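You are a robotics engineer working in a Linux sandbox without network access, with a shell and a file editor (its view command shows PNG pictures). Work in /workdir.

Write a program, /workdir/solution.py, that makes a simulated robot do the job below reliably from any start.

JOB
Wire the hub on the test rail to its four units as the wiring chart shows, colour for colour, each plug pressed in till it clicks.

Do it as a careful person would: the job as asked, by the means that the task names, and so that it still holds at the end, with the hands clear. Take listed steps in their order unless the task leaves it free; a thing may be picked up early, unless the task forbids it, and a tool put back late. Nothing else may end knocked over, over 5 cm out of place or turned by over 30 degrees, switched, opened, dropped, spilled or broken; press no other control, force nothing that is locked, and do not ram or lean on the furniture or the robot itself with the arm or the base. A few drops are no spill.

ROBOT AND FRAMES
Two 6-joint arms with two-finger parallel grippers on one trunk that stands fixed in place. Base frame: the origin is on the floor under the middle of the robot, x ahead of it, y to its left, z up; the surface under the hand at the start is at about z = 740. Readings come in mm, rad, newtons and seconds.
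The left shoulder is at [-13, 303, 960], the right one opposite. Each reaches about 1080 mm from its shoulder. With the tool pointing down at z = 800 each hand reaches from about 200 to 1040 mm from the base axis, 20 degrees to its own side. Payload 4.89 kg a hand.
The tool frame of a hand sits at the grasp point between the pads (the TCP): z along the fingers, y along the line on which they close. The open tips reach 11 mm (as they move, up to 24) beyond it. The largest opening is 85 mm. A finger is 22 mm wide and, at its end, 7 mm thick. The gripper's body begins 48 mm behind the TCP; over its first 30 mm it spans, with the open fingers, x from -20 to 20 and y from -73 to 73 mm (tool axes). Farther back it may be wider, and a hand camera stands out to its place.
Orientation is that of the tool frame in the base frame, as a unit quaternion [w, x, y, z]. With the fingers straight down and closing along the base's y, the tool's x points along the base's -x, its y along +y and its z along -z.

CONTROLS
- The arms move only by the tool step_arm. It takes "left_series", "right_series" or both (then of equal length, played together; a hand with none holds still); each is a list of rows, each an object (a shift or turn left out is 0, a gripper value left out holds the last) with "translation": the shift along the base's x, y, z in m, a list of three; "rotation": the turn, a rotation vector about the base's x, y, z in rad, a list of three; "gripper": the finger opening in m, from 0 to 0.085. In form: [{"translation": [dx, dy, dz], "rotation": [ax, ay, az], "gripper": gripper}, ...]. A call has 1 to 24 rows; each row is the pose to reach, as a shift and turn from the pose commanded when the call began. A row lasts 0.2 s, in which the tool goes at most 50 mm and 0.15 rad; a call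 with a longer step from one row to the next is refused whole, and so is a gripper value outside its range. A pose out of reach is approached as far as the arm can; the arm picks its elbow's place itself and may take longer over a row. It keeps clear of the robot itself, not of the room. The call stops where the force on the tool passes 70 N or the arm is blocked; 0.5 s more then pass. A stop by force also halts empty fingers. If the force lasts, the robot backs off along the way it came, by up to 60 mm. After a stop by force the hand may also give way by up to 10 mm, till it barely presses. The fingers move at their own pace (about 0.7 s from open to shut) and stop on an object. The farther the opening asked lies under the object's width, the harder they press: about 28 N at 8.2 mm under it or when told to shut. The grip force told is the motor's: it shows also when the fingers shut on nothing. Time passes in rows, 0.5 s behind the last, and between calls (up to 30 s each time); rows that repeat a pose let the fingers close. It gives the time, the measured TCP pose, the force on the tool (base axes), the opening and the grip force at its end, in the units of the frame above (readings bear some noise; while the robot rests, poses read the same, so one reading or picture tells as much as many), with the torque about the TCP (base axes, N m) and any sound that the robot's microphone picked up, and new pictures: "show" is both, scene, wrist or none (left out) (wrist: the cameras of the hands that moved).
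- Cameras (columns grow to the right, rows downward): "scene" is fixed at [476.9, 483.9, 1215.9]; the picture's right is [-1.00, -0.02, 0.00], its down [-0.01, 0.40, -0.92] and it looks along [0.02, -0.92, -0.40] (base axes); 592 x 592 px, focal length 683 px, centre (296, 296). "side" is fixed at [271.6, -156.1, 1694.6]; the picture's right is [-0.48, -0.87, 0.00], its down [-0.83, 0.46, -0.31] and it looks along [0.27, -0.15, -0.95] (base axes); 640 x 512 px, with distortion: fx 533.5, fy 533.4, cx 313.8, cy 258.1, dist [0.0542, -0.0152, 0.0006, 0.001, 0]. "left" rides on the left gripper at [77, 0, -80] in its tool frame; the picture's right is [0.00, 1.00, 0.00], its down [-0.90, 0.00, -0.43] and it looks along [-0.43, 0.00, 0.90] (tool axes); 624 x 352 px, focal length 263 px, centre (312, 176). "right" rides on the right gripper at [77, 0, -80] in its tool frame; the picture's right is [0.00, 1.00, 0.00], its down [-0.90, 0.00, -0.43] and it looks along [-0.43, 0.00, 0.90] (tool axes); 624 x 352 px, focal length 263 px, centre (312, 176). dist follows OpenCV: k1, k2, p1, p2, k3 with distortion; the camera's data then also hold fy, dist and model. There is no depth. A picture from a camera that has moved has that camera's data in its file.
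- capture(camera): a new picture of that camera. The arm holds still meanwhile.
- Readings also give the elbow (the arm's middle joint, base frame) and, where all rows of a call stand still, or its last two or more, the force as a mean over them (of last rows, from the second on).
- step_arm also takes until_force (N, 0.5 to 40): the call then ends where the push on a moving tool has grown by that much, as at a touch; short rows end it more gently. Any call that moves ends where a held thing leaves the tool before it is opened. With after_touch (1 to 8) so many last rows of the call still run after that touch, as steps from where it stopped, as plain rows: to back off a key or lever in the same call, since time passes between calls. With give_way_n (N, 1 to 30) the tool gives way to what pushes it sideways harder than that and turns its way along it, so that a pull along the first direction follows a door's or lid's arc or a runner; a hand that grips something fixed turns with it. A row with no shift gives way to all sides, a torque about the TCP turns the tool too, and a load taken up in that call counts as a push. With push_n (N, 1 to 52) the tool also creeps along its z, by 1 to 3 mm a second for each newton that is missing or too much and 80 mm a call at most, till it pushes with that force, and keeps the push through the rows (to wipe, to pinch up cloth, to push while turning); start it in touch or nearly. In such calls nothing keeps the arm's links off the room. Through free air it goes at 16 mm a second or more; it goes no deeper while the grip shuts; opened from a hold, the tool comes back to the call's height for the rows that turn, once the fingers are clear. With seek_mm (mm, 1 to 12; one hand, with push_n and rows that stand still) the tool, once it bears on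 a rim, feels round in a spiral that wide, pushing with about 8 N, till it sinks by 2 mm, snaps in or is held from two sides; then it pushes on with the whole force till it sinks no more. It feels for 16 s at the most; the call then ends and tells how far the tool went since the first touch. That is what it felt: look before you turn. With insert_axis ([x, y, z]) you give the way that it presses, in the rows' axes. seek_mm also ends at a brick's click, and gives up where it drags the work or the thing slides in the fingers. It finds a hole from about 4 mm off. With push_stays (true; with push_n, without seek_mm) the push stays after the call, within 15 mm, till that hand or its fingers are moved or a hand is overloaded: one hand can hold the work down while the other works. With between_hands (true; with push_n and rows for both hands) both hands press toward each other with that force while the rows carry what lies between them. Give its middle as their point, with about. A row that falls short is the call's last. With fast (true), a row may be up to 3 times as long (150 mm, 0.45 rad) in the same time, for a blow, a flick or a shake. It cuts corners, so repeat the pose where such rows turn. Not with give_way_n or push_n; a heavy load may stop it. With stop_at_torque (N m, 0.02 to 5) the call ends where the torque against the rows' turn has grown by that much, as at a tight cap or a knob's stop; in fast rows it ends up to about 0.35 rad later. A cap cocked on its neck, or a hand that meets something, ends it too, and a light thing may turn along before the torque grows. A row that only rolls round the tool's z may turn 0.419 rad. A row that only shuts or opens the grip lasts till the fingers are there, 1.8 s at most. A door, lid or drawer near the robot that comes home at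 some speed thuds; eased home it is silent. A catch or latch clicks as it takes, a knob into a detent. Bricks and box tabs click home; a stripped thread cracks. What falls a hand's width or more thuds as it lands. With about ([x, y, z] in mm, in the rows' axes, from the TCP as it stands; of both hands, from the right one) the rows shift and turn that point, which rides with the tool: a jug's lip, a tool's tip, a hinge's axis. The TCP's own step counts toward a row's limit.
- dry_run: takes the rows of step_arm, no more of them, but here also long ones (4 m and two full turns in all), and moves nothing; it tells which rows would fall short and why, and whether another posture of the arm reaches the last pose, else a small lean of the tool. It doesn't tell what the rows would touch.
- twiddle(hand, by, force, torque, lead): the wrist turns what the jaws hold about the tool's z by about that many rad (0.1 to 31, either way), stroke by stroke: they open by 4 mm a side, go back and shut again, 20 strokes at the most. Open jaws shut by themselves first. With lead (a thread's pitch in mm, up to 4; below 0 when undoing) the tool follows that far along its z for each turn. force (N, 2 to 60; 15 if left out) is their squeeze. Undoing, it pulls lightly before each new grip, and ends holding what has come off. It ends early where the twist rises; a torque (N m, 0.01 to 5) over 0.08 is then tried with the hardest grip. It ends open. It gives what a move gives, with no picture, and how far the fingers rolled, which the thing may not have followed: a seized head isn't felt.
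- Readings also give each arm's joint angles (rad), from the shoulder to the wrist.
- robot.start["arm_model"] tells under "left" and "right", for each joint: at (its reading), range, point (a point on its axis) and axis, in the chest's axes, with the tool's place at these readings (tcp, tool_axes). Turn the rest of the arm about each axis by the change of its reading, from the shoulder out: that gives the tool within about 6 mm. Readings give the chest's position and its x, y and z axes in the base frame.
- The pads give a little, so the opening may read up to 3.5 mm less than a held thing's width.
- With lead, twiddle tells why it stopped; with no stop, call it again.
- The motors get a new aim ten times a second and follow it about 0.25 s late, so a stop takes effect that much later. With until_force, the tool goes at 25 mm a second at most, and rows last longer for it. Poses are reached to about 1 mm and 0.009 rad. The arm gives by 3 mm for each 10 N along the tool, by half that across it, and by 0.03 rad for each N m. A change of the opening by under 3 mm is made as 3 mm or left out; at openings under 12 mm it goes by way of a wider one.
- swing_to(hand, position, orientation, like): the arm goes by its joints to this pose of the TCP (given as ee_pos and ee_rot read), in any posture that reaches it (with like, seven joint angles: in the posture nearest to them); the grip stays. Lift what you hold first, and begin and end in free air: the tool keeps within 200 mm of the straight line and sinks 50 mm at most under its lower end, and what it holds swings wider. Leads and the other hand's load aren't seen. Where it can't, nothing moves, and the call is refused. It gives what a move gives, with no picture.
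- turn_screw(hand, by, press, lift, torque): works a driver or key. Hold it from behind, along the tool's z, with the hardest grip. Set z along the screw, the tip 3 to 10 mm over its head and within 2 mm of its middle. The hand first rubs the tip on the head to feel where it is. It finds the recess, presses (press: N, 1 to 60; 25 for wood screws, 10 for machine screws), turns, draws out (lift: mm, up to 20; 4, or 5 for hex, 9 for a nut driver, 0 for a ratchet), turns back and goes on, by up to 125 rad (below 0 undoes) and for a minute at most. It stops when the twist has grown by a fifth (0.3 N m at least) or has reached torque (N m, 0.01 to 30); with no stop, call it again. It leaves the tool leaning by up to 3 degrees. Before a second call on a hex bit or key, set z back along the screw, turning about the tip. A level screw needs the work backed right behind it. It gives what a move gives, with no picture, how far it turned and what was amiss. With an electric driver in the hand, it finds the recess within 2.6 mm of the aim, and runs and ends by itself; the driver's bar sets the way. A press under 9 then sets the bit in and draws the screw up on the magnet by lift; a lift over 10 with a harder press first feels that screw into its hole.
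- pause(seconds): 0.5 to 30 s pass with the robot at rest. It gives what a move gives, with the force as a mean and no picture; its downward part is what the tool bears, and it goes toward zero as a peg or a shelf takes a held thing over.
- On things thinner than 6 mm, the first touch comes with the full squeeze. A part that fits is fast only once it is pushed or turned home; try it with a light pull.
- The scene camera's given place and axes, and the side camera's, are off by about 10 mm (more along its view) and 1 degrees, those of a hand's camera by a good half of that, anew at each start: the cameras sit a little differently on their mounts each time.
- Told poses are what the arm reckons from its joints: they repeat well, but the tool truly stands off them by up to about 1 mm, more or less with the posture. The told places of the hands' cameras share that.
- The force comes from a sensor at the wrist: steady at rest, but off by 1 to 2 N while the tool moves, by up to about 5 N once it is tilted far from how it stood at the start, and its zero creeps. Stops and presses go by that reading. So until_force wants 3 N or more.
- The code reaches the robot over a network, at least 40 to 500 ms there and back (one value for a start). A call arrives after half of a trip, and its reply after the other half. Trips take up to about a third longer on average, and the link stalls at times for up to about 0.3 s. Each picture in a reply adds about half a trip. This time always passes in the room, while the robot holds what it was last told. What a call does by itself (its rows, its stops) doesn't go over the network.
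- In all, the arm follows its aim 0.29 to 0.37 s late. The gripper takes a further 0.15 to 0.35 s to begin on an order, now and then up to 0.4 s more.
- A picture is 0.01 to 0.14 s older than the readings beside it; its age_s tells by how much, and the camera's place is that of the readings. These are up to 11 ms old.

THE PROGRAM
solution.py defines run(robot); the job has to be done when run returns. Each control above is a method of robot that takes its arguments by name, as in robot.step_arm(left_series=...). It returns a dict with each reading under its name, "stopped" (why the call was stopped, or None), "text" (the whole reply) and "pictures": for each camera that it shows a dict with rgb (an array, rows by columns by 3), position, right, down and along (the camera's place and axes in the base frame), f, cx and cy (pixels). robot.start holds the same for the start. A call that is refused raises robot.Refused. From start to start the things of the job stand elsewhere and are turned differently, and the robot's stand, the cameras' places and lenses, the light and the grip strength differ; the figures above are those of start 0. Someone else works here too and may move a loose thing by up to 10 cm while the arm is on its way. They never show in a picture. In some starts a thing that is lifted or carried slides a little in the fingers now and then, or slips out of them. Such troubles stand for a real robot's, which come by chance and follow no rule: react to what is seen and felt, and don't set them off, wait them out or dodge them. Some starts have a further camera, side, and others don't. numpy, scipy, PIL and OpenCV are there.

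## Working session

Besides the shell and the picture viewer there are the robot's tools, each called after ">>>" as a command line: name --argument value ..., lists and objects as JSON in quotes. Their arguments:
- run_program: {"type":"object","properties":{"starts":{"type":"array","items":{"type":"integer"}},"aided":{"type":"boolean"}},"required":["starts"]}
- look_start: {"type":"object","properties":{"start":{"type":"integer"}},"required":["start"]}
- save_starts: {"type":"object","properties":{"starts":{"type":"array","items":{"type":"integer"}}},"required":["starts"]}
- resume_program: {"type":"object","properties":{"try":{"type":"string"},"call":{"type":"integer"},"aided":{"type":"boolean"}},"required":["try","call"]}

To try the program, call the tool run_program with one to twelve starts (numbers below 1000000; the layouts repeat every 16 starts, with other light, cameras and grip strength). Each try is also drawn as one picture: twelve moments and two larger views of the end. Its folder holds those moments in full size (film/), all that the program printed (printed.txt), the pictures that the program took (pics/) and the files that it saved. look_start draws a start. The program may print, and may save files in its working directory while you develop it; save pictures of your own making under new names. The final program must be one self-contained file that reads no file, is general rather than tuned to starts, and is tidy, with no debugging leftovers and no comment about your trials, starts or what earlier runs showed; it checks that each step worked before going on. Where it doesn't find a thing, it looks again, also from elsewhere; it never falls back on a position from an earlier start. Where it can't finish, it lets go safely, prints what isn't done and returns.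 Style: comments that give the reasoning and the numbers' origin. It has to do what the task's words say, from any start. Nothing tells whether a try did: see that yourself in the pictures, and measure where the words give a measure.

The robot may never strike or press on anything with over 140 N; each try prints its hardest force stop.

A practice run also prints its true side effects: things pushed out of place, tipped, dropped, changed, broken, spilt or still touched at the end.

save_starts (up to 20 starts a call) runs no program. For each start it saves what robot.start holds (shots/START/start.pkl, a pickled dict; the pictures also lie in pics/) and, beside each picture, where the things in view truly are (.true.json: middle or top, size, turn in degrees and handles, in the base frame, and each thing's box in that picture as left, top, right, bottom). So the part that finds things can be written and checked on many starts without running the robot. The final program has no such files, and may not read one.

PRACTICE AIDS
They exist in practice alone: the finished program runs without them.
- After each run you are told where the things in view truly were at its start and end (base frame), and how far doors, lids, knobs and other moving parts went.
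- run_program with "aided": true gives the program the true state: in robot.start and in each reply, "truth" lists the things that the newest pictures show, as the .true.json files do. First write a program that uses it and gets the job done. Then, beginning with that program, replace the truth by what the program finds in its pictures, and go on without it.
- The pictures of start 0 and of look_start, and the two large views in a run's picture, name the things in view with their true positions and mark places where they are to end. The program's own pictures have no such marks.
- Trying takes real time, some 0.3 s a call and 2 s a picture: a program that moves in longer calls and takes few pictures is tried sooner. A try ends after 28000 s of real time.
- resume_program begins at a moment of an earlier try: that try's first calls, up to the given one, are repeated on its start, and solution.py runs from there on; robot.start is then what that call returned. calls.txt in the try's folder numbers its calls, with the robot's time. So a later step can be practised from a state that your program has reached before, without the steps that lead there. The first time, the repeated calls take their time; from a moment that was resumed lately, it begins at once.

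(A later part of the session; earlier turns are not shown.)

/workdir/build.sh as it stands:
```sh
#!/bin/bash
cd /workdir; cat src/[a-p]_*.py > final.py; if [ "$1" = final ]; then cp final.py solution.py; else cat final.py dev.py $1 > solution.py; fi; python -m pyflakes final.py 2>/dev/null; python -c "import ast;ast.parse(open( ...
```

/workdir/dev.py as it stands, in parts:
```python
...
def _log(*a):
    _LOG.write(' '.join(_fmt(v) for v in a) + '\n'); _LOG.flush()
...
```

View /workdir/runs/050_start404/film.png

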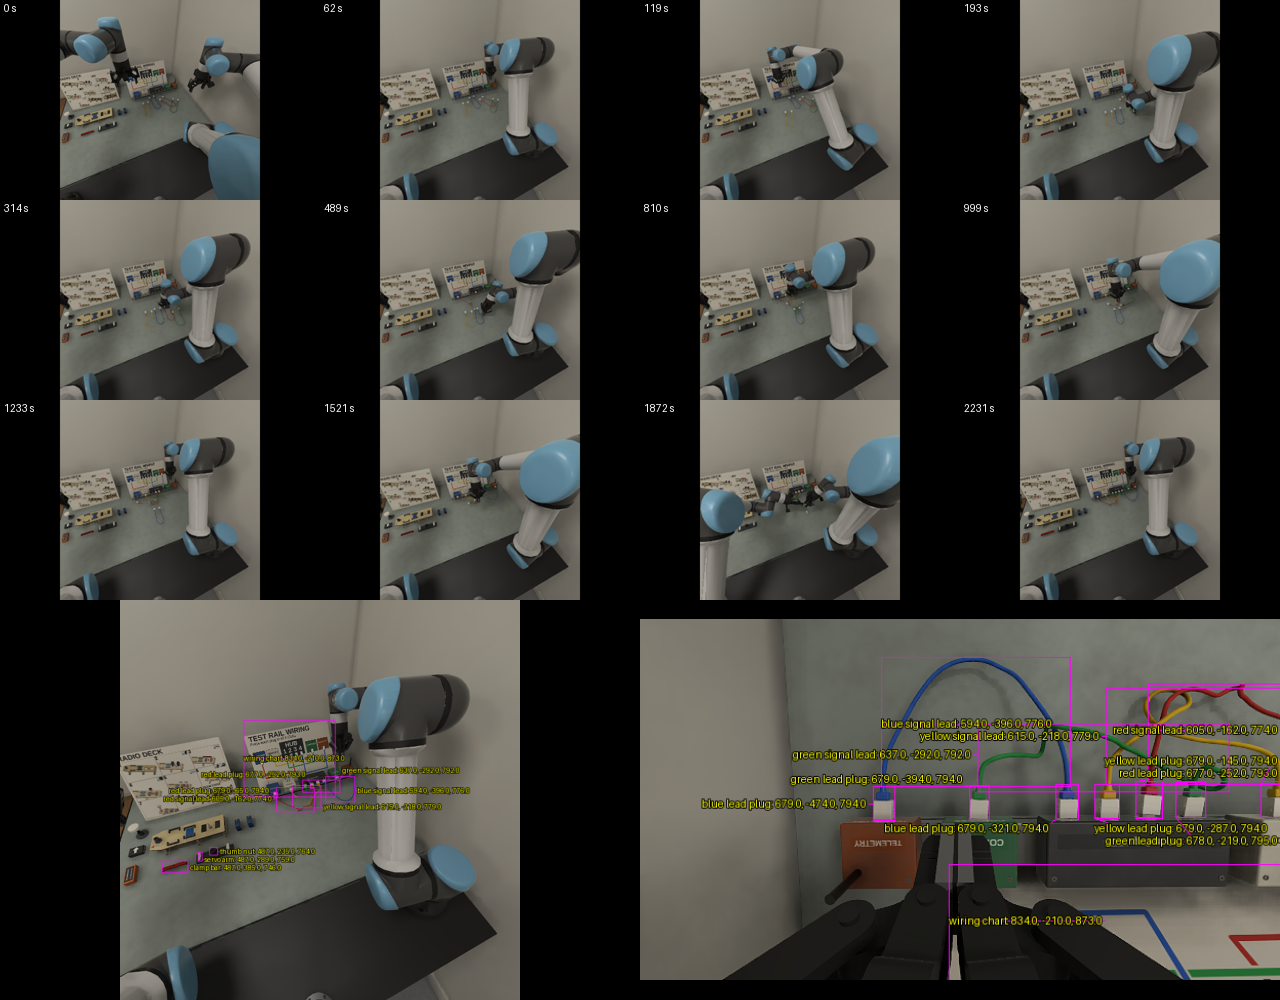

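```bash
cd /workdir; ls runs/050_start404 | head; cat runs/050_start404/printed.txt | head; head -5 runs/050_start404/calls.txt | cut -c1-300; cat mkrec.py
```

```text
calls.txt
film
film.png
pics
printed.txt
solution.py
1 2.9 s step_arm
2 6.1 s step_arm
3 12.2 s step_arm
4 15.9 s step_arm
5 18.8 s step_arm
# mkrec.py RUN : rec.pkl and surveys.txt from the pictures of a try of the clean program
from off import *
import sys,json,os
from PIL import Image
run=sys.argv[1]; d=f'runs/{run}/pics'
P=[]
for f in sorted(glob.glob(d+'/*_right.json'),key=lambda f:int(os.path.basename(f).split('_')[0]))[1:]:
    p=json.load(open(f)); p['rgb']=np.array(Image.open(f[:-4]+'png').convert('RGB')); P.append((int(os.path.basename(f).split('_')[0]),p))
CAM=Pose([77,0,-80],np.array([[0,1,0],[-0.9024,0,-0.4309],[-0.4309,0,0.9024]]).T)
def tool_of(p):
    u,_,vt=np.linalg.svd(np.array([p['right'],p['down'],p['along']]).T); return Pose(p['position'],u@vt)@CAM.inverse()
I=Pose(np.zeros(3),np.eye(3))
vs=[View(p,I,np.zeros(6),tool_of(p),0) for _,p in P[:7]]
rail,m=search_rail(vs[0],Pose([740,-270,740],np.eye(3)),130,130,np.arange(-12,13,1.),np.arange(-15,16,3.))
rails=[rail]+[search_rail(v,rail,30,30,np.arange(-3,3.1,.5),np.arange(-12,13,2.))[0] for v in vs[1:]]
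rail,mount,n,miss=fit_rail_and_mount(vs,rails); print(rail.pos,n,miss)
REC=[];kinds=[]
B=[camera_at(*b).pos for b in BENCH_VIEWS]; S=[camera_at(*b).pos for b in SECOND_VIEWS]
for k,(n,p) in enumerate(P):
    t=rail.inverse()@tool_of(p)
    kind='B' if min(np.linalg.norm(t.pos-b) for b in B)<8 else 'S' if min(np.linalg.norm(t.pos-b) for b in S)<8 else 'o'
    kinds.append(kind); p=dict(p); p['rgb']=cv2.imencode('.png',p['rgb'])[1]
    REC.append((n,p,(rail.pos,rail.rot),mount,(t.pos,t.rot),0 if kind!='o' else 20,None))
pickle.dump(REC,open(f'runs/{run}/rec.pkl','wb'))
k=8;out=[]
while k<len(REC):
    if ''.join(kinds[k:k+7])=='B'*7:
        two=kinds[k+7:k+8]==['S']; out.append('\n%d%s'%(k,'+' if two else '')); k+=13 if two else 7
    else: out.append(' (%s)'%','.join('%.0f'%v for v in Pose(*REC[k][4]).to_world([0,0,TIP]))); k+=1
open(f'runs/{run}/surveys.txt','w').write(''.join(out)); print(''.join(out).replace('\n',' | '))
```

```bash
cd /workdir && sed -i 's/^rail,m=search_rail/rail=search_rail/; s/np.arange(-12,13,2.))\[0\] for v/np.arange(-12,13,2.)) for v/' mkrec.py && ./build.sh final && python mkrec.py 050_start404 | tail -3 | cut -c1-3000; cat t41.py; cat t65.py; cat off.py
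```

```text
[ 686.96496545 -270.50685151  742.19752588] 44 0.11020019554101168
 | 8 | 15 | 22 | 29 | 36 (-186,-6,23) (-35,17,49) | 45 (-80,-95,23) (-34,206,50) | 54 | 61+ | 74 (-96,120,26) (-34,205,51) | 83 (-196,125,24) (-34,125,51) | 92 (-105,228,23) (-35,-17,50) | 101 (-129,-7,23) (-35,-125,49) | 110 | 117+ (-105,126,28) (-34,205,53) (-35,205,54) | 133+ | 146+ | 159 (-46,214,28) (-35,205,46) | 168 (-183,48,27) (-36,-205,53) | 177 (-198,-61,23) (-33,-51,49) | 186 (-95,111,30) | 194+ | 207+ (-150,212,28) (-34,205,54) (-33,205,55) | 223+ (-128,117,26) | 237 (-241,-6,26) | 245 (-231,108,24) (-34,-125,48) | 254 (-239,-36,23) (-35,51,47) (-35,50,47) | 264
from off import *
import sys
R=recs(sys.argv[1])
chart={'red':['RECEIVER','HUB 2'],'yellow':['AIRSPEED','HUB 3'],'green':['HUB 1','COMPASS'],'blue':['HUB 4','TELEMETRY']}
ALL={s:c for c in chart for s in chart[c]}
def f(x): return '<%s|%s>' % (','.join('%.0f' % v for v in x.pos), ','.join('%.0f' % v for v in angles(x.rot if x.rot[2, 2] > -0.3 else x.rot @ TOOL_DOWN)))
for a in sys.argv[2:]:
    n=int(a.rstrip('+')); s=Scene([Look(view_rec(r)) for r in R[n:n+(13 if '+' in a else 7)]],ALL)
    print(a,len(s.seated),{c:[f(p) for p in s.loose[c]]+['?'+f(p) for p in s.hidden_plugs(c)] for c in COLOURS if s.ends_left(c)})
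exec(open('off.py').read())
import sys
ims=[]
for a in sys.argv[1:]:
    run,call=a.split(':'); R=recs(run)
    r=[r for r in R if r[0]==int(call)][0]
    im=cv2.imdecode(r[1]['rgb'],1)[...,::-1]
    ims.append(cv2.resize(im[60:300,212:412],None,fx=2.5,fy=2.5,interpolation=cv2.INTER_CUBIC))
cv2.imwrite('v/a.png',np.hstack(ims))
import os; os.environ["OPENBLAS_NUM_THREADS"]="1"; os.environ["OMP_NUM_THREADS"]="1"
import pickle, time, glob
for f in sorted(glob.glob('/workdir/src/[a-p]_*.py')): exec(compile(open(f).read(), f, 'exec'))
def view_of(r, rail, mount):
    w,x,y,z=r['right_ee_rot']
    tool=rail.inverse()@Pose(r['right_ee_pos'],Rotation.from_quat([x,y,z,w]).as_matrix())
    return View(r['pictures']['right'],rail,mount,tool,r['right_grip_width'])
def load(s):
    log,p,r,m=pickle.load(open(f'runs/010_start{s}/out2.pkl','rb'))
    rail=Pose(p,r)
    return log,rail,m
def truth(log,rail):
    T={}
    for l in log:
        for t in l.get('truth',[]):
            if 'lead plug' in t['name']: T[(t['name'].split()[0],tuple(t['centre']))]=(t['name'].split()[0],rail.to_local(t['centre']),t['yaw']+90,t['tilt'],t['foot_top_z'])
    return list(T.values())
def recs(run):
    out=[]
    for n,p,fr,mount,tool,w,tr in pickle.load(open(f'/workdir/runs/{run}/rec.pkl','rb')):
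        out.append((n,p,Pose(*fr),mount,Pose(*tool),w,tr))
    return out
def view_rec(r):
    p=dict(r[1]); p['rgb']=cv2.imdecode(p['rgb'],1)
    return View(p,r[2],r[3],r[4],r[5])
def overlay(v,plug,scale=8,half=42):
    c=v.project(plug.to_world([2,0,0])).astype(int); x0,y0=c-half
    im=cv2.resize(np.uint8(v.rgb[y0:y0+2*half,x0:x0+2*half]),None,fx=scale,fy=scale,interpolation=cv2.INTER_CUBIC)
    for a,b,y,z in PLUG_PARTS[1:]:
        P=((v.project(plug.to_world(box_corners((a,-y,-z),(b,y,z))))-[x0,y0]+0.5)*scale).astype(int)
        for i,j in [(1,3),(3,7),(7,5),(5,1),(0,1),(2,3),(0,2)]: cv2.line(im,tuple(P[i].tolist()),tuple(P[j].tolist()),(255,0,255),1)
    return im[...,::-1]
```

```bash
cd /workdir && sed -i 's/)\]\],ALL)/)]],ALL,R[n][2].inverse())/' t41.py && sed -i 's/else 7)\]\],ALL)/else 7)]],ALL,R[n][2].inverse())/' t41.py; grep -n Scene t41.py; timeout 560 python t41.py 050_start404 8 15 22 29 36 45 54 61+ 74 83 92 101 110 117+ 133+ 146+ 159 168 177 186 194+ 207+ 223+ 237 245 254 264 2>&1 | tail -30 | tr -d "'" | cut -c1-330
```

```text
8:    n=int(a.rstrip('+')); s=Scene([Look(view_rec(r)) for r in R[n:n+(13 if '+' in a else 7)]],ALL,R[n][2].inverse())
8 0 {red: [<-54,-44,5|33,-0,0>, <-79,-4,5|33,-0,0>], yellow: [<-70,123,5|-4,-0,0>, <-67,171,5|-3,-0,0>], green: [<-148,-168,5|-37,-0,0>, <-120,-126,5|-34,-0,0>], blue: [<-19,90,5|7,-0,0>, <-13,43,5|7,-0,0>]}
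15 0 {red: [<-54,-44,5|33,-0,0>, <-79,-4,5|33,-0,0>], yellow: [<-185,123,5|-12,-0,0>, <-174,178,5|-8,-0,0>], green: [<-120,-126,5|-34,-0,0>, <-148,-168,5|-36,-0,0>], blue: [<-19,90,5|7,-0,0>, <-13,43,5|7,-0,0>]}
22 0 {red: [<-54,-44,5|33,-0,0>, <-79,-4,5|33,-0,0>], yellow: [<-185,124,5|-11,-0,0>, <-173,178,5|-9,-0,0>], green: [<-120,-126,5|-34,-0,0>, <-148,-168,5|-36,-0,0>], blue: [<-180,35,5|-9,-0,0>, <-173,90,5|-7,-0,0>]}
29 0 {red: [<-88,-54,5|15,-0,0>, <-98,-12,5|16,-0,0>], yellow: [<-185,124,5|-11,-0,0>, <-173,178,5|-8,-0,0>], green: [<-177,-98,5|-12,-0,0>, <-184,-158,5|-12,-0,0>], blue: [<-180,35,5|-9,-0,0>, <-173,90,5|-6,-0,0>]}
36 0 {red: [<-183,-51,5|-8,-0,0>, <-177,-7,5|-7,-0,0>], yellow: [<-185,123,5|-12,-0,0>, <-173,178,5|-9,-0,0>], green: [<-249,-126,5|-13,-0,0>, <-264,-56,5|-15,-0,0>], blue: [<-180,35,5|-9,-0,0>, <-173,89,5|-7,-0,0>]}
45 1 {red: [<-73,-100,5|-41,-0,0>], yellow: [<-184,123,5|-11,-0,0>, <-173,178,5|-9,-0,0>], green: [<-144,-57,5|-56,-0,0>, <-249,-123,5|-75,-0,0>], blue: [<-173,90,5|-6,-0,0>, <-179,36,5|-12,-0,0>]}
54 2 {yellow: [<-173,178,5|-8,-5,3>, <-184,123,5|-12,-0,0>], green: [<-36,91,22|-29,-17,-9>, <-180,-36,5|-90,-0,0>], blue: [<-173,90,5|-7,-0,0>, <-174,61,5|2,-0,0>]}
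61+ 1 {red: [<-101,133,6|44,-14,-1>], yellow: [<-185,123,5|-12,-0,0>, <-174,178,5|-9,-0,0>], green: [<-163,-71,5|-15,-0,0>, <-136,7,10|-1,-0,-21>], blue: [<-179,36,5|-7,-0,0>, <-173,89,5|-8,-0,0>]}
74 1 {red: [<-88,122,6|39,-5,-8>], yellow: [<-185,123,5|-12,-0,0>, <-173,178,5|-8,-0,0>], green: [<-153,-31,5|-8,-0,0>, <-156,15,16|36,23,28>], blue: [<-179,36,5|-7,-0,0>, <-173,89,5|-7,-0,0>]}
83 2 {yellow: [<-185,123,5|-12,-0,0>, <-173,178,5|-8,-0,0>], green: [<-124,-14,5|-57,-0,0>, <-99,136,25|49,29,31>], blue: [<-175,41,5|-8,-0,0>, <-173,90,5|-7,-0,0>]}
92 3 {yellow: [<-100,236,5|60,-0,0>], green: [<-124,-14,5|-57,-0,0>, <-98,135,25|47,27,11>], blue: [<-175,40,5|-8,-0,0>, <-173,90,5|-7,-6,-0>]}
101 4 {green: [<-124,-14,5|-57,-0,0>, <-99,136,25|49,29,31>], blue: [<-175,40,5|-8,-0,0>, <-173,90,5|-7,-0,0>]}
110 5 {green: [<-88,127,23|64,26,86>], blue: [<-175,41,5|-8,-0,0>, <-173,90,5|-7,-0,0>]}
117+ 4 {red: [<-93,124,7|38,-2,-24>], green: [<-151,15,12|74,8,-82>], blue: [<-175,41,5|-8,-0,0>, <-173,90,5|-7,-0,0>]}
133+ 5 {green: [<-73,106,9|54,-1,-66>], blue: [<-175,41,5|-8,-0,0>, <-173,90,5|-7,-0,0>]}
146+ 3 {red: [<-11,199,53|27,5,-3>], green: [], blue: [<-176,41,5|-8,-0,0>, <-173,90,5|-7,-0,0>]}
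159 3 {red: [<-34,220,9|45,13,84>], green: [<-65,44,19|76,-48,17>, <-84,113,9|98,-7,-67>], blue: [<-175,41,5|-8,-0,0>, <-173,90,5|-6,-0,0>]}
168 4 {green: [<-87,118,8|103,-8,88>, <-67,48,20|85,-49,4>], blue: [<-175,41,5|-8,-0,0>, <-173,90,5|-6,-0,0>]}
177 5 {green: [<-87,118,8|104,-8,89>, <-67,48,20|85,-49,5>], blue: [<-199,-54,5|103,-0,0>]}
186 6 {green: [<-87,118,8|103,-8,88>, <-67,48,20|85,-48,5>]}
194+ 5 {red: [<-23,202,10|17,14,-43>], green: []}
207+ 5 {red: [<-138,211,7|47,-0,-26>], green: [<-137,116,7|120,-2,90>, <-70,53,13|90,-51,7>]}
223+ 6 {green: [<-127,125,8|121,-6,90>, <-71,57,13|95,-52,14>]}
237 6 {green: [<-243,-5,10|166,-18,-55>, <-28,38,11|-23,-26,69>]}
245 6 {green: [<-226,109,5|14,-11,0>, <-190,185,8|11,17,17>]}
254 7 {green: [<-247,-37,8|-168,0,80>]}
264 8 {}
```

>>> run_program --starts '[408,409,410,411,412,413,414,415]' --aided false

```text
start 408: the program ran to its end; ended at 959 s after 409 calls; force stops 1, the hardest at 70 N; side effects: none; picture: runs/051_start408/film.png
truly, at the start (base frame, mm): red signal lead middle [494.0, -357.0, 743.0]; red lead plug middle [569.0, -295.0, 745.0], turned -65.0 degrees; red lead plug middle [590.0, -338.0, 745.0], turned -64.0 degrees; yellow signal lead middle [525.0, -40.0, 743.0]; yellow lead plug middle [622.0, -45.0, 745.0], turned -107.0 degrees; yellow lead plug middle [608.0, -91.0, 745.0], turned -107.0 degrees; green signal lead middle [442.0, -388.0, 744.0]; green lead plug middle [535.0, -407.0, 745.0], turned -117.0 degrees; green lead plug middle [517.0, -452.0, 745.0], turned -117.0 degrees; blue signal lead middle [490.0, -244.0, 743.0]; blue lead plug middle [573.0, -194.0, 745.0], turned -74.0 degrees; blue lead plug middle [587.0, -240.0, 745.0],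 turned -74.0 degrees; tail servo middle [587.0, 78.0, 762.0], turned 0.0 degrees; tail servo middle [587.0, 130.0, 762.0], turned 0.0 degrees; servo arm middle [487.0, 181.0, 759.0], turned -90.0 degrees
truly, at the end (base frame, mm): red signal lead middle [597.0, -159.0, 784.0]; red lead plug middle [679.0, -65.0, 794.0], turned -90.0 degrees; red lead plug middle [679.0, -253.0, 794.0], turned -90.0 degrees; yellow signal lead middle [607.0, -217.0, 777.0]; yellow lead plug middle [679.0, -286.0, 794.0], turned -94.0 degrees; yellow lead plug middle [679.0, -145.0, 794.0], turned -89.0 degrees; green signal lead middle [596.0, -306.0, 779.0]; green lead plug middle [679.0, -219.0, 794.0], turned -89.0 degrees; green lead plug middle [679.0, -395.0, 794.0], turned -91.0 degrees; blue signal lead middle [592.0, -397.0, 780.0]; blue lead plug middle [679.0, -321.0, 794.0], turned -89.0 degrees; blue lead plug middle [679.0, -475.0, 794.0], turned -91.0 degrees; wiring chart middle [878.0, -139.0, 873.0], turned -88.0 degrees; servo arm middle [487.0, 289.0, 759.0], turned -90.0 degrees; thumb nut middle [487.0, 235.0, 764.0], turned -90.0 degrees; clamp bar middle [487.0, 385.0, 746.0], turned -90.0 degrees

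start 409: the program ran to its end; ended at 839 s after 366 calls; force stops 0; side effects: none; picture: runs/051_start409/film.png
truly, at the start (base frame, mm): red signal lead middle [653.0, -292.0, 744.0]; red lead plug middle [749.0, -315.0, 745.0], turned -117.0 degrees; red lead plug middle [723.0, -356.0, 745.0], turned -115.0 degrees; yellow signal lead middle [532.0, -157.0, 743.0]; yellow lead plug middle [616.0, -109.0, 745.0], turned -74.0 degrees; yellow lead plug middle [629.0, -155.0, 745.0], turned -74.0 degrees; green signal lead middle [657.0, -547.0, 743.0]; green lead plug middle [724.0, -479.0, 745.0], turned -59.0 degrees; green lead plug middle [749.0, -520.0, 745.0], turned -59.0 degrees; blue signal lead middle [683.0, -264.0, 743.0]; blue lead plug middle [743.0, -188.0, 745.0], turned -53.0 degrees; blue lead plug middle [771.0, -227.0, 745.0], turned -52.0 degrees; tail servo middle [687.0, 78.0, 762.0], turned 0.0 degrees; servo arm middle [587.0, 181.0, 759.0], turned -90.0 degrees; tail servo middle [687.0, 130.0, 762.0], turned 0.0 degrees; thumb nut middle [587.0, 235.0, 764.0], turned -90.0 degrees
truly, at the end (base frame, mm): red signal lead middle [712.0, -158.0, 780.0]; red lead plug middle [779.0, -253.0, 794.0], turned -90.0 degrees; red lead plug middle [779.0, -65.0, 794.0], turned -89.0 degrees; yellow signal lead middle [691.0, -217.0, 779.0]; yellow lead plug middle [779.0, -145.0, 794.0], turned -89.0 degrees; yellow lead plug middle [779.0, -287.0, 794.0], turned -91.0 degrees; green signal lead middle [696.0, -306.0, 778.0]; green lead plug middle [779.0, -219.0, 794.0], turned -88.0 degrees; green lead plug middle [779.0, -394.0, 794.0], turned -92.0 degrees; blue signal lead middle [692.0, -396.0,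 779.0]; blue lead plug middle [779.0, -321.0, 794.0], turned -90.0 degrees; blue lead plug middle [779.0, -474.0, 794.0], turned -93.0 degrees; wiring chart middle [968.0, -169.0, 873.0], turned -92.0 degrees; servo arm middle [587.0, 289.0, 759.0], turned -90.0 degrees; thumb nut middle [587.0, 235.0, 764.0], turned -90.0 degrees; clamp bar middle [587.0, 385.0, 746.0], turned -90.0 degrees

start 410: the program ran to its end; ended at 963 s after 376 calls; force stops 0; side effects: none; picture: runs/051_start410/film.png
truly, at the start (base frame, mm): red signal lead middle [574.0, -414.0, 743.0]; red lead plug middle [666.0, -384.0, 745.0], turned -87.0 degrees; red lead plug middle [669.0, -432.0, 745.0], turned -87.0 degrees; yellow signal lead middle [544.0, -142.0, 743.0]; yellow lead plug middle [626.0, -91.0, 745.0], turned -72.0 degrees; yellow lead plug middle [640.0, -137.0, 745.0], turned -72.0 degrees; green signal lead middle [557.0, -330.0, 743.0]; green lead plug middle [644.0, -289.0, 745.0], turned -79.0 degrees; green lead plug middle [653.0, -336.0, 745.0], turned -79.0 degrees; blue signal lead middle [491.0, -272.0, 743.0]; blue lead plug middle [577.0, -226.0, 745.0], turned -76.0 degrees; blue lead plug middle [588.0, -273.0, 745.0], turned -76.0 degrees; tail servo middle [587.0, 78.0, 762.0], turned 0.0 degrees; tail servo middle [587.0, 130.0, 762.0], turned 0.0 degrees; servo arm middle [487.0, 181.0, 759.0], turned -90.0 degrees; thumb nut middle [487.0, 235.0, 764.0], turned -90.0 degrees
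truly, at the end (base frame, mm): red signal lead middle [611.0, -155.0, 779.0]; red lead plug middle [678.0, -252.0, 794.0], turned -96.0 degrees; red lead plug middle [679.0, -65.0, 794.0], turned -90.0 degrees; yellow signal lead middle [607.0, -218.0, 779.0]; yellow lead plug middle [679.0, -287.0, 794.0], turned -90.0 degrees; yellow lead plug middle [679.0, -145.0, 794.0], turned -89.0 degrees; green signal lead middle [595.0, -304.0, 781.0]; green lead plug middle [679.0, -219.0, 794.0], turned -89.0 degrees; green lead plug middle [678.0, -394.0, 794.0], turned -95.0 degrees; blue signal lead middle [592.0, -399.0, 780.0]; blue lead plug middle [678.0, -321.0, 794.0], turned -88.0 degrees; blue lead plug middle [679.0, -475.0, 794.0], turned -90.0 degrees; wiring chart middle [866.0, -266.0, 873.0], turned -95.0 degrees; servo arm middle [487.0, 289.0, 759.0], turned -90.0 degrees; thumb nut middle [487.0, 235.0, 764.0], turned -90.0 degrees; clamp bar middle [487.0, 385.0, 746.0], turned -90.0 degrees

start 411: the program ran to its end; ended at 974 s after 383 calls; force stops 0; side effects: none; picture: runs/051_start411/film.png
truly, at the start (base frame, mm): red signal lead middle [579.0, -243.0, 743.0]; red lead plug middle [670.0, -212.0, 745.0], turned -86.0 degrees; red lead plug middle [674.0, -260.0, 745.0], turned -86.0 degrees; yellow signal lead middle [428.0, -187.0, 743.0]; yellow lead plug middle [519.0, -156.0, 745.0], turned -85.0 degrees; yellow lead plug middle [523.0, -204.0, 745.0], turned -85.0 degrees; green signal lead middle [485.0, -426.0, 743.0]; green lead plug middle [579.0, -409.0, 745.0], turned -94.0 degrees; green lead plug middle [576.0, -457.0, 745.0], turned -94.0 degrees; blue signal lead middle [544.0, -326.0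, 743.0]; blue lead plug middle [635.0, -293.0, 745.0], turned -85.0 degrees; blue lead plug middle [640.0, -341.0, 745.0], turned -85.0 degrees; tail servo middle [587.0, 78.0, 762.0], turned 0.0 degrees; tail servo middle [587.0, 130.0, 762.0], turned 0.0 degrees; servo arm middle [487.0, 181.0, 759.0], turned -90.0 degrees; thumb nut middle [487.0, 235.0, 764.0], turned -90.0 degrees
truly, at the end (base frame, mm): red signal lead middle [596.0, -159.0, 784.0]; red lead plug middle [679.0, -65.0, 794.0], turned -90.0 degrees; red lead plug middle [679.0, -253.0, 794.0], turned -91.0 degrees; yellow signal lead middle [593.0, -215.0, 776.0]; yellow lead plug middle [679.0, -145.0, 794.0], turned -90.0 degrees; yellow lead plug middle [679.0, -287.0, 794.0], turned -90.0 degrees; green signal lead middle [596.0, -306.0, 780.0]; green lead plug middle [679.0, -219.0, 794.0], turned -89.0 degrees; green lead plug middle [679.0, -394.0, 794.0], turned -93.0 degrees; blue signal lead middle [592.0, -398.0, 780.0]; blue lead plug middle [679.0, -321.0, 794.0], turned -89.0 degrees; blue lead plug middle [679.0, -475.0, 794.0], turned -91.0 degrees; wiring chart middle [862.0, -242.0, 873.0], turned -95.0 degrees; servo arm middle [487.0, 289.0, 759.0], turned -90.0 degrees; thumb nut middle [487.0, 235.0, 764.0], turned -90.0 degrees; clamp bar middle [487.0, 385.0, 746.0], turned -90.0 degrees

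start 412: the program ran to its end; ended at 871 s after 369 calls; force stops 0; side effects: none; picture: runs/051_start412/film.png
truly, at the start (base frame, mm): red signal lead middle [556.0, -302.0, 743.0]; red lead plug middle [652.0, -296.0, 745.0], turned -100.0 degrees; red lead plug middle [643.0, -343.0, 745.0], turned -100.0 degrees; yellow signal lead middle [488.0, -135.0, 743.0]; yellow lead plug middle [572.0, -81.0, 745.0], turned -66.0 degrees; yellow lead plug middle [574.0, -114.0, 745.0], turned -60.0 degrees; green signal lead middle [640.0, -368.0, 743.0]; green lead plug middle [715.0, -308.0, 745.0], turned -103.0 degrees; green lead plug middle [704.0, -355.0, 745.0], turned -103.0 degrees; blue signal lead middle [533.0, -228.0, 743.0]; blue lead plug middle [623.0, -203.0, 745.0], turned -90.0 degrees; blue lead plug middle [630.0, -249.0, 745.0], turned -90.0 degrees; tail servo middle [637.0, 78.0, 762.0], turned 0.0 degrees; tail servo middle [637.0, 130.0, 762.0], turned 0.0 degrees; servo arm middle [537.0, 181.0, 759.0], turned -90.0 degrees; thumb nut middle [537.0, 235.0, 764.0], turned -90.0 degrees
truly, at the end (base frame, mm): red signal lead middle [664.0, -157.0, 776.0]; red lead plug middle [729.0, -253.0, 794.0], turned -91.0 degrees; red lead plug middle [729.0, -65.0, 794.0], turned -90.0 degrees; yellow signal lead middle [655.0, -217.0, 782.0]; yellow lead plug middle [728.0, -286.0, 794.0], turned -94.0 degrees; yellow lead plug middle [729.0, -145.0, 794.0], turned -88.0 degrees; green signal lead middle [658.0, -322.0, 776.0]; green lead plug middle [729.0, -219.0, 794.0], turned -90.0 degrees; green lead plug middle [729.0, -395.0, 794.0], turned -90.0 degrees; blue signal lead middle [643.0, -398.0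, 778.0]; blue lead plug middle [729.0, -321.0, 794.0], turned -88.0 degrees; blue lead plug middle [729.0, -475.0, 794.0], turned -91.0 degrees; wiring chart middle [881.0, -181.0, 873.0], turned -90.0 degrees; servo arm middle [537.0, 289.0, 759.0], turned -90.0 degrees; thumb nut middle [537.0, 235.0, 764.0], turned -90.0 degrees; clamp bar middle [537.0, 385.0, 746.0], turned -90.0 degrees

start 413: the program ran to its end; ended at 1038 s after 423 calls; force stops 0; side effects: none; picture: runs/051_start413/film.png
truly, at the start (base frame, mm): red signal lead middle [563.0, -316.0, 743.0]; red lead plug middle [659.0, -306.0, 745.0], turned -99.0 degrees; red lead plug middle [652.0, -354.0, 745.0], turned -99.0 degrees; yellow signal lead middle [446.0, -135.0, 743.0]; yellow lead plug middle [547.0, -94.0, 745.0], turned -79.0 degrees; yellow lead plug middle [528.0, -194.0, 745.0], turned -109.0 degrees; green signal lead middle [576.0, -435.0, 743.0]; green lead plug middle [672.0, -431.0, 745.0], turned -101.0 degrees; green lead plug middle [663.0, -478.0, 745.0], turned -101.0 degrees; blue signal lead middle [475.0, -226.0, 743.0]; blue lead plug middle [568.0, -222.0, 745.0], turned -100.0 degrees; blue lead plug middle [567.0, -262.0, 745.0], turned -101.0 degrees; tail servo middle [587.0, 78.0, 762.0], turned 0.0 degrees; tail servo middle [587.0, 130.0, 762.0], turned 0.0 degrees; servo arm middle [487.0, 181.0, 759.0], turned -90.0 degrees; thumb nut middle [487.0, 235.0, 764.0], turned -90.0 degrees
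truly, at the end (base frame, mm): red signal lead middle [597.0, -159.0, 782.0]; red lead plug middle [679.0, -65.0, 794.0], turned -90.0 degrees; red lead plug middle [679.0, -253.0, 794.0], turned -91.0 degrees; yellow signal lead middle [593.0, -216.0, 776.0]; yellow lead plug middle [679.0, -145.0, 794.0], turned -89.0 degrees; yellow lead plug middle [679.0, -287.0, 794.0], turned -91.0 degrees; green signal lead middle [596.0, -307.0, 780.0]; green lead plug middle [679.0, -219.0, 794.0], turned -89.0 degrees; green lead plug middle [679.0, -395.0, 794.0], turned -91.0 degrees; blue signal lead middle [592.0, -397.0, 781.0]; blue lead plug middle [679.0, -321.0, 794.0], turned -90.0 degrees; blue lead plug middle [679.0, -475.0, 794.0], turned -90.0 degrees; wiring chart middle [868.0, -279.0, 873.0], turned -93.0 degrees; servo arm middle [487.0, 289.0, 759.0], turned -90.0 degrees; thumb nut middle [487.0, 235.0, 764.0], turned -90.0 degrees; clamp bar middle [487.0, 385.0, 746.0], turned -90.0 degrees

start 414: the program ran to its end; ended at 1073 s after 439 calls; force stops 0; side effects: none; picture: runs/051_start414/film.png
truly, at the start (base frame, mm): red signal lead middle [512.0, -332.0, 744.0]; red lead plug middle [604.0, -338.0, 745.0], turned -110.0 degrees; red lead plug middle [599.0, -381.0, 745.0], turned -107.0 degrees; yellow signal lead middle [474.0, -35.0, 743.0]; yellow lead plug middle [566.0, -65.0, 745.0], turned -122.0 degrees; yellow lead plug middle [540.0, -106.0, 745.0], turned -122.0 degrees; green signal lead middle [424.0, -390.0, 743.0]; green lead plug middle [511.0, -413.0, 745.0], turned -117.0 degrees; green lead plug middle [509.0, -433.0, 745.0], turned -107.0 degrees; blue signal lead middle [521.0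, -255.0, 745.0]; blue lead plug middle [600.0, -197.0, 745.0], turned -68.0 degrees; blue lead plug middle [614.0, -243.0, 745.0], turned -67.0 degrees; tail servo middle [587.0, 78.0, 762.0], turned 0.0 degrees; tail servo middle [587.0, 130.0, 762.0], turned 0.0 degrees; servo arm middle [487.0, 181.0, 759.0], turned -90.0 degrees; thumb nut middle [487.0, 235.0, 764.0], turned -90.0 degrees
truly, at the end (base frame, mm): red signal lead middle [615.0, -154.0, 781.0]; red lead plug middle [679.0, -252.0, 794.0], turned -92.0 degrees; red lead plug middle [679.0, -65.0, 794.0], turned -89.0 degrees; yellow signal lead middle [609.0, -218.0, 775.0]; yellow lead plug middle [679.0, -287.0, 794.0], turned -91.0 degrees; yellow lead plug middle [679.0, -145.0, 794.0], turned -90.0 degrees; green signal lead middle [595.0, -308.0, 783.0]; green lead plug middle [679.0, -220.0, 794.0], turned -87.0 degrees; green lead plug middle [679.0, -395.0, 794.0], turned -91.0 degrees; blue signal lead middle [593.0, -397.0, 778.0]; blue lead plug middle [679.0, -321.0, 794.0], turned -90.0 degrees; blue lead plug middle [679.0, -475.0, 794.0], turned -91.0 degrees; servo arm middle [487.0, 289.0, 759.0], turned -90.0 degrees; thumb nut middle [487.0, 235.0, 764.0], turned -90.0 degrees; clamp bar middle [487.0, 385.0, 746.0], turned -90.0 degrees; peg strip middle [487.0, 235.0, 749.0], turned -90.0 degrees

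start 415: the program ran to its end; ended at 1075 s after 488 calls; force stops 0; side effects: none; picture: runs/051_start415/film.png
truly, at the start (base frame, mm): red signal lead middle [474.0, -338.0, 743.0]; red lead plug middle [548.0, -275.0, 745.0], turned -64.0 degrees; red lead plug middle [569.0, -318.0, 745.0], turned -64.0 degrees; yellow signal lead middle [548.0, -122.0, 743.0]; yellow lead plug middle [640.0, -91.0, 745.0], turned -85.0 degrees; yellow lead plug middle [644.0, -139.0, 745.0], turned -85.0 degrees; green signal lead middle [556.0, -347.0, 743.0]; green lead plug middle [647.0, -312.0, 745.0], turned -120.0 degrees; green lead plug middle [623.0, -353.0, 745.0], turned -120.0 degrees; blue signal lead middle [578.0, -202.0, 743.0]; blue lead plug middle [675.0, -206.0, 745.0], turned -107.0 degrees; blue lead plug middle [661.0, -252.0, 745.0], turned -107.0 degrees; tail servo middle [587.0, 78.0, 762.0], turned 0.0 degrees; tail servo middle [587.0, 130.0, 762.0], turned 0.0 degrees; servo arm middle [487.0, 181.0, 759.0], turned -90.0 degrees; thumb nut middle [487.0, 235.0, 764.0], turned -90.0 degrees
truly, at the end (base frame, mm): red signal lead middle [610.0, -155.0, 780.0]; red lead plug middle [679.0, -252.0, 794.0], turned -94.0 degrees; red lead plug middle [679.0, -65.0, 794.0], turned -90.0 degrees; yellow signal lead middle [606.0, -218.0, 781.0]; yellow lead plug middle [679.0, -287.0, 794.0], turned -90.0 degrees; yellow lead plug middle [679.0, -145.0, 794.0], turned -89.0 degrees; green signal lead middle [606.0, -321.0, 773.0]; green lead plug middle [679.0, -219.0, 794.0], turned -90.0 degrees; green lead plug middle [679.0, -395.0, 794.0], turned -91.0 degrees; blue signal lead middle [593.0, -397.0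, 778.0]; blue lead plug middle [679.0, -321.0, 794.0], turned -89.0 degrees; blue lead plug middle [679.0, -475.0, 794.0], turned -91.0 degrees; wiring chart middle [859.0, -286.0, 873.0], turned -87.0 degrees; servo arm middle [487.0, 289.0, 759.0], turned -90.0 degrees; thumb nut middle [487.0, 235.0, 764.0], turned -90.0 degrees; clamp bar middle [487.0, 385.0, 746.0], turned -90.0 degrees
```

```bash
cd /workdir; grep -n -v 'step_arm$' runs/051_start408/calls.txt | grep -v dry_run | head; cat runs/051_start408/printed.txt | head; ls runs/051_start408/film; python mkrec.py 051_start408 | tail -2 | cut -c1-1500
```

```text
00_0s.png
01_36s.png
02_67s.png
03_114s.png
04_167s.png
05_236s.png
06_300s.png
07_428s.png
08_589s.png
09_774s.png
10_859s.png
11_959s.png
[ 687.42470223 -268.74405536  740.5638775 ] 44 0.08061406342991972
 | 8 | 15 | 22 | 29 | 36 (-181,194,23) (-32,125,49) | 45 (-157,245,23) (-33,-17,49) | 54 (-188,-122,23) (-33,51,49) | 63 (-199,-89,23) (-33,-125,50) | 72 | 79 (-188,33,27) (-32,-206,54) | 88 (-221,-60,28) (-32,-51,52) | 97 | 104 (-197,-50,23) (-32,205,50) | 113 (-209,67,23) (-34,17,49) | 122
```

View /workdir/runs/051_start408/film.png

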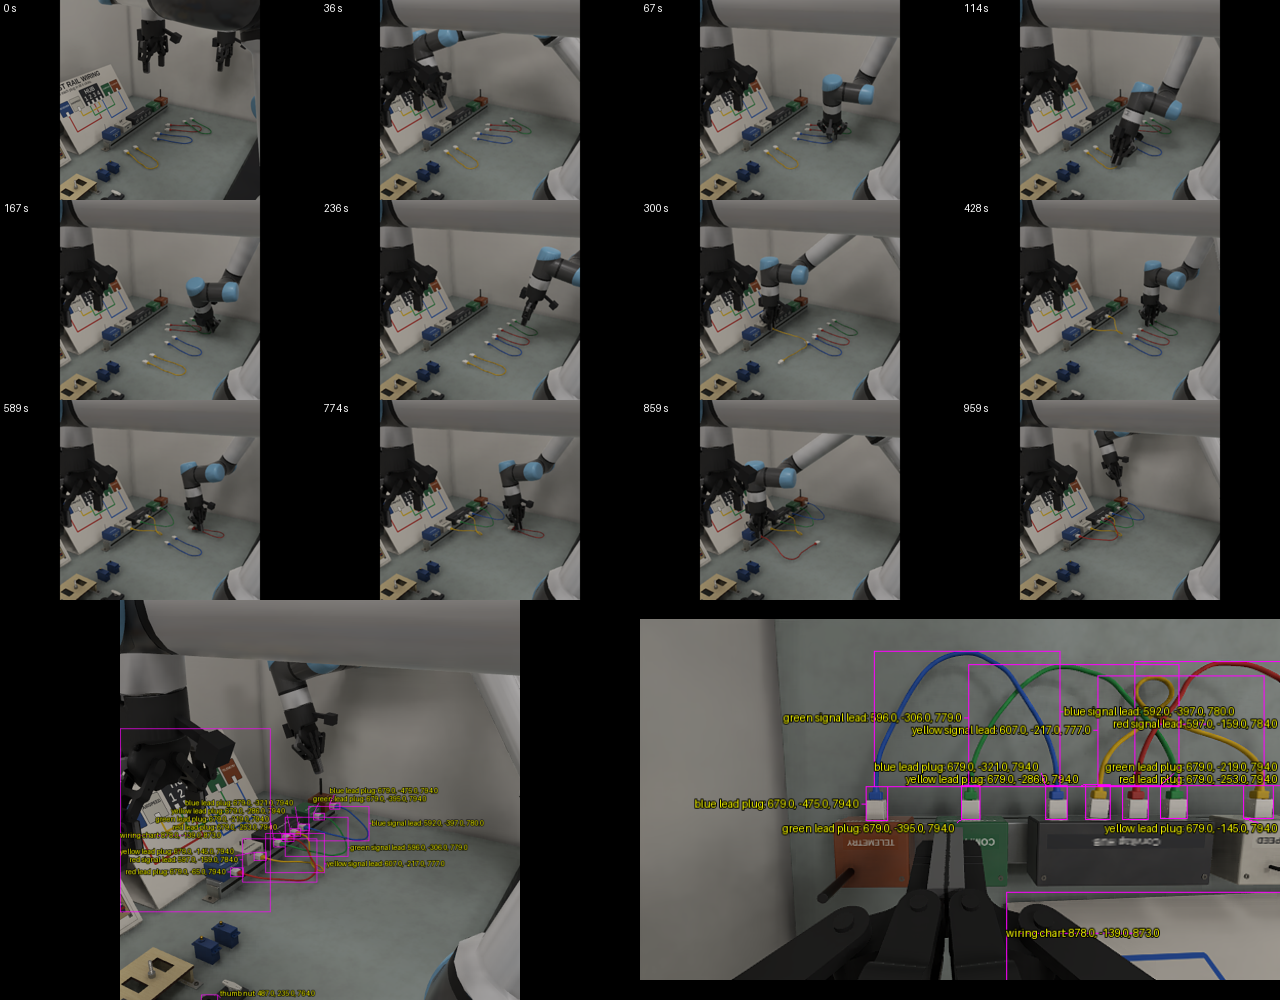

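```bash
cd /workdir && cat dev.py | head -120; cat sm.py
```

```text
# ======================= DEV ONLY =======================
import pickle as _pk, time as _tm, traceback as _tb
_LOG = open('log.txt', 'w')
_REC = []
ROUNDS = 45
def _fmt(x):
    if isinstance(x, Pose): return '<%s|%s>' % (','.join('%.1f' % v for v in x.pos), ','.join('%.0f' % v for v in angles(x.rot if x.rot[2, 2] > -0.3 else x.rot @ TOOL_DOWN)))
    if isinstance(x, Grip): return 'G(%.1f %s%s)' % (x.cost, _fmt(x.tool), ' EDGE' * x.on_edge)
    if isinstance(x, (tuple, list)): return '[' + ' '.join(_fmt(v) for v in x) + ']'
    if isinstance(x, np.ndarray): return str(np.round(x, 1).tolist())
    if isinstance(x, (float, np.floating)): return '%.2f' % x
    if isinstance(x, (Scene, Look, View)): return ''
    return str(x)
def _log(*a):
    _LOG.write(' '.join(_fmt(v) for v in a) + '\n'); _LOG.flush()
_G = [0]; _N = [0]; _FEED = None
_move = Hand.move
def _dmove(self, *t, **k):
    if not hasattr(self.robot, '_wrapped'):
        f = self.robot.step_arm
        def g(**kw):
            _N[0] += 1
            r = f(**kw)
            _G[0] = max(_G[0], r.get('right_gripper_force', 0))
            bad = [k for k in r if 'leant' in k]
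            if bad: _log('  !!', _N[0], bad); print('LEANT', bad)
            return r
        self.robot.step_arm = g; self.robot._wrapped = 1
    ok = _move(self, *t, **k)
    r = self.reply
    if self.side == 'left' and k.get('rest') in (5, 7) and globals().get('_SNAP'): self.fellow.look()
    if k.get('rest') == 3 and _FEED is not None: _FEED.append((self.pose.pos, self.force))
    elif (not ok and (k.get('step') != 0.8 or np.linalg.norm(t[-1].pos - self.aim.pos) > 5.5)) or r.get('heard') or k.get('rest') == 7:
        _log('    call' + (' L' if self.side == 'left' else ''), _N[0], 't', r['time_s'], self.pose, 'w', self.width, 'F', self.force, (r['stopped'] or ('' if ok else 'SHORT'))[:70].replace('stopped in row', '').replace('(right hand)', ''), r.get('heard') or '')
    return ok
Hand.move = _dmove
def _wrap(name):
    f = getattr(Wiring, name)
    def g(self, *a):
        _log(' >' + name, _N[0], *a)
        out = f(self, *a)
        if out is not None and out is not True: _log(' <' + name, out)
        return out
    setattr(Wiring, name, g)
for _n in ('free_plug', 'wire', 'lay_anew', 'regrip', 'put_down'): _wrap(_n)
_over = Wiring.go_over
def _dover(self, grip, d):
    if d == 12: _log(' >drag', _N[0], grip)
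    return _over(self, grip, d)
Wiring.go_over = _dover
_can = Hand.can_go
def _dcan(self, *t):
    out = _can(self, *t); _N[0] += 1
    if not out: _log('  =cannot', _N[0], t)
    return out
Hand.can_go = _dcan
def _wrapout(name):
    f = getattr(Wiring, name)
    def g(self, *a):
        out = f(self, *a)
        _log('  =' + name, _N[0], out)
        return out
    setattr(Wiring, name, g)
for _n in ('line_up', 'carry', 'pick_plug'): _wrapout(_n)
_press = Wiring.press_home
def _dpress(self, home):
    global _FEED
    _FEED = []
    out = _press(self, home)
    z = _FEED[0][1]
    _log('  =press', _N[0], 'CLICK' if out else 'miss', ' '.join('%.1f:%.0f' % (p[0] - home.pos[0], z[0] - f[0]) for p, f in _FEED if z[0] - f[0] > 2), 'yz', (_FEED[-1][0] - home.pos)[1:], (_FEED[-1][1] - z)[1:], 'w', self.hand.width)
    _FEED = None
    return out
Wiring.press_home = _dpress
def _wrapfn(name, show):
    f = globals()[name]
    def g(*a):
        out = f(*a)
        _log('   ', name, show(out))
        return out
    globals()[name] = g
_wrapfn('fit_rail_and_mount', lambda o: (o[0], o[1][:3], o[1][3:] * 1000, o[2], o[3])); _wrapfn('read_chart', lambda o: o)
_spot = spot_socket
def spot_socket(view, rail, name, reach):
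    out = _spot(view, rail, name, reach)
    if reach == 2.5 and (out is None or abs(out - socket_point(name)).max() > 0.8): _log('    spot', None if out is None else out - socket_point(name))
    return out
_look = Hand.look
def _dlook(self, *t, **k):
    v = _look(self, *t, **k)
    p = dict(self.reply['pictures']['right']); p['rgb'] = cv2.imencode('.png', np.asarray(p['rgb']))[1]
    v.number = len(_REC)
    _REC.append((_N[0], p, (self.frame.pos, self.frame.rot), self.mount, (self.pose.pos, self.pose.rot), self.width, self.reply.get('truth')))
    return v
Hand.look = _dlook
_HOME = []
_survey = Wiring.survey
def _dsurvey(self):
    t = _tm.process_time()
    before = dict(self.seated); first = len(_REC); _HOME.clear()
    s = _survey(self)
    _log('SURVEY call', _N[0], 'looks', first, 't', self.hand.reply['time_s'], 'cpu %.0f' % (_tm.process_time() - t), 'seated', len(s.seated),
         'LOST' if len(before) > len(s.seated) else '', '')
    _log('  ', *[(c[0], s.loose[c]) for c in COLOURS if s.ends_left(c)])
    return s
Wiring.survey = _dsurvey
_run = run
def run(robot):
    t = _tm.time()
    try:
        _run(robot)
    except Exception:
        _log(_tb.format_exc()); print(_tb.format_exc()[-600:])
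    import resource
    _log('END real', _tm.time() - t, 'MB', resource.getrusage(0).ru_maxrss // 1024, 'grip', _G)
    _pk.dump(_REC, open('rec.pkl', 'wb'))
# one line a run: the sequence of actions
import sys,glob,re
for d in sorted(sum((glob.glob(f'/workdir/runs/{a}_start*') for a in sys.argv[1:]),[])):
    out=[];last=None
    try: L=open(d+'/log.txt').read().split('\n')
    except: continue
    for l in L:
        if l.startswith('SURVEY') and 'LOST' in l: out.append('LOST')
        elif l.startswith(' >free_plug'): out.append('free:'+l.split()[2][0]); last='free'
        elif l.startswith(' >drag'):
            if last!='free': out.append('d')
            last=None
        elif l.startswith(' >wire'):
            m=re.search(r'\d+ +(\w+) <.*?> (\w+ ?\d?) G\(([\d.]+)',l); out.append(('E' if 'EDGE' in l else '')+'%s>%s%s'%(m[1][0],m[2][:1]+m[2].strip()[-1] if 'HUB' in m[2] else m[2][:3],'(%s)'%m[3] if float(m[3])>2.5 else ''))
        elif '=press' in l:
            f=max([int(x.split(':')[1]) for x in l.split() if ':' in x and x[0] in '-0123456789']+[0])
            out[-1]+=('!' if 'CLICK' in l else 'x')+(str(f) if f>16 and 'CLICK' in l else '')
        elif '=carry' in l and 'False' in l: out[-1]+='[carry]'
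        elif '=line_up' in l and 'None' in l: out[-1]+='[line]'
        elif '=pick_plug' in l and 'None' in l: out[-1]+='[pick]'
        elif l.startswith(' >topple'): out.append('topple')
        elif l.startswith(' >') and not l.startswith(' >put_back') and not l.startswith(' >put_down'): out.append(l.split()[0][1:])
        elif 'pop' in l.split()[-1:] or 'thud' in l: out.append(l.split()[-1].upper())
        elif '=cannot' in l: out[-1]+='[cannot]'
        elif l.startswith(' <') and 'False' in l: out[-1]+='~'
        elif 'SHORT' in l: out.append('SHORT')
        elif '!!' in l: out.append('LEANT')
        elif 'Traceback' in l: out.append('CRASH')
    print(d.split('/')[-1],' '.join(out),L[-2][9:13] if len(L)>1 else '')
```

```bash
cd /workdir && python - <<'E'
s=open('dev.py').read()
s=s.replace("""            bad = [k for k in r if 'leant' in k]
""","""            bad = [k for k in r if 'leant' in k]
            if r['stopped']: _log('  STOP', _N[0], sorted(k for k in kw if k != 'show'), r['stopped'])
""")
open('dev.py','w').write(s)
E
./build.sh; grep -c STOP solution.py
```

```text
1
```

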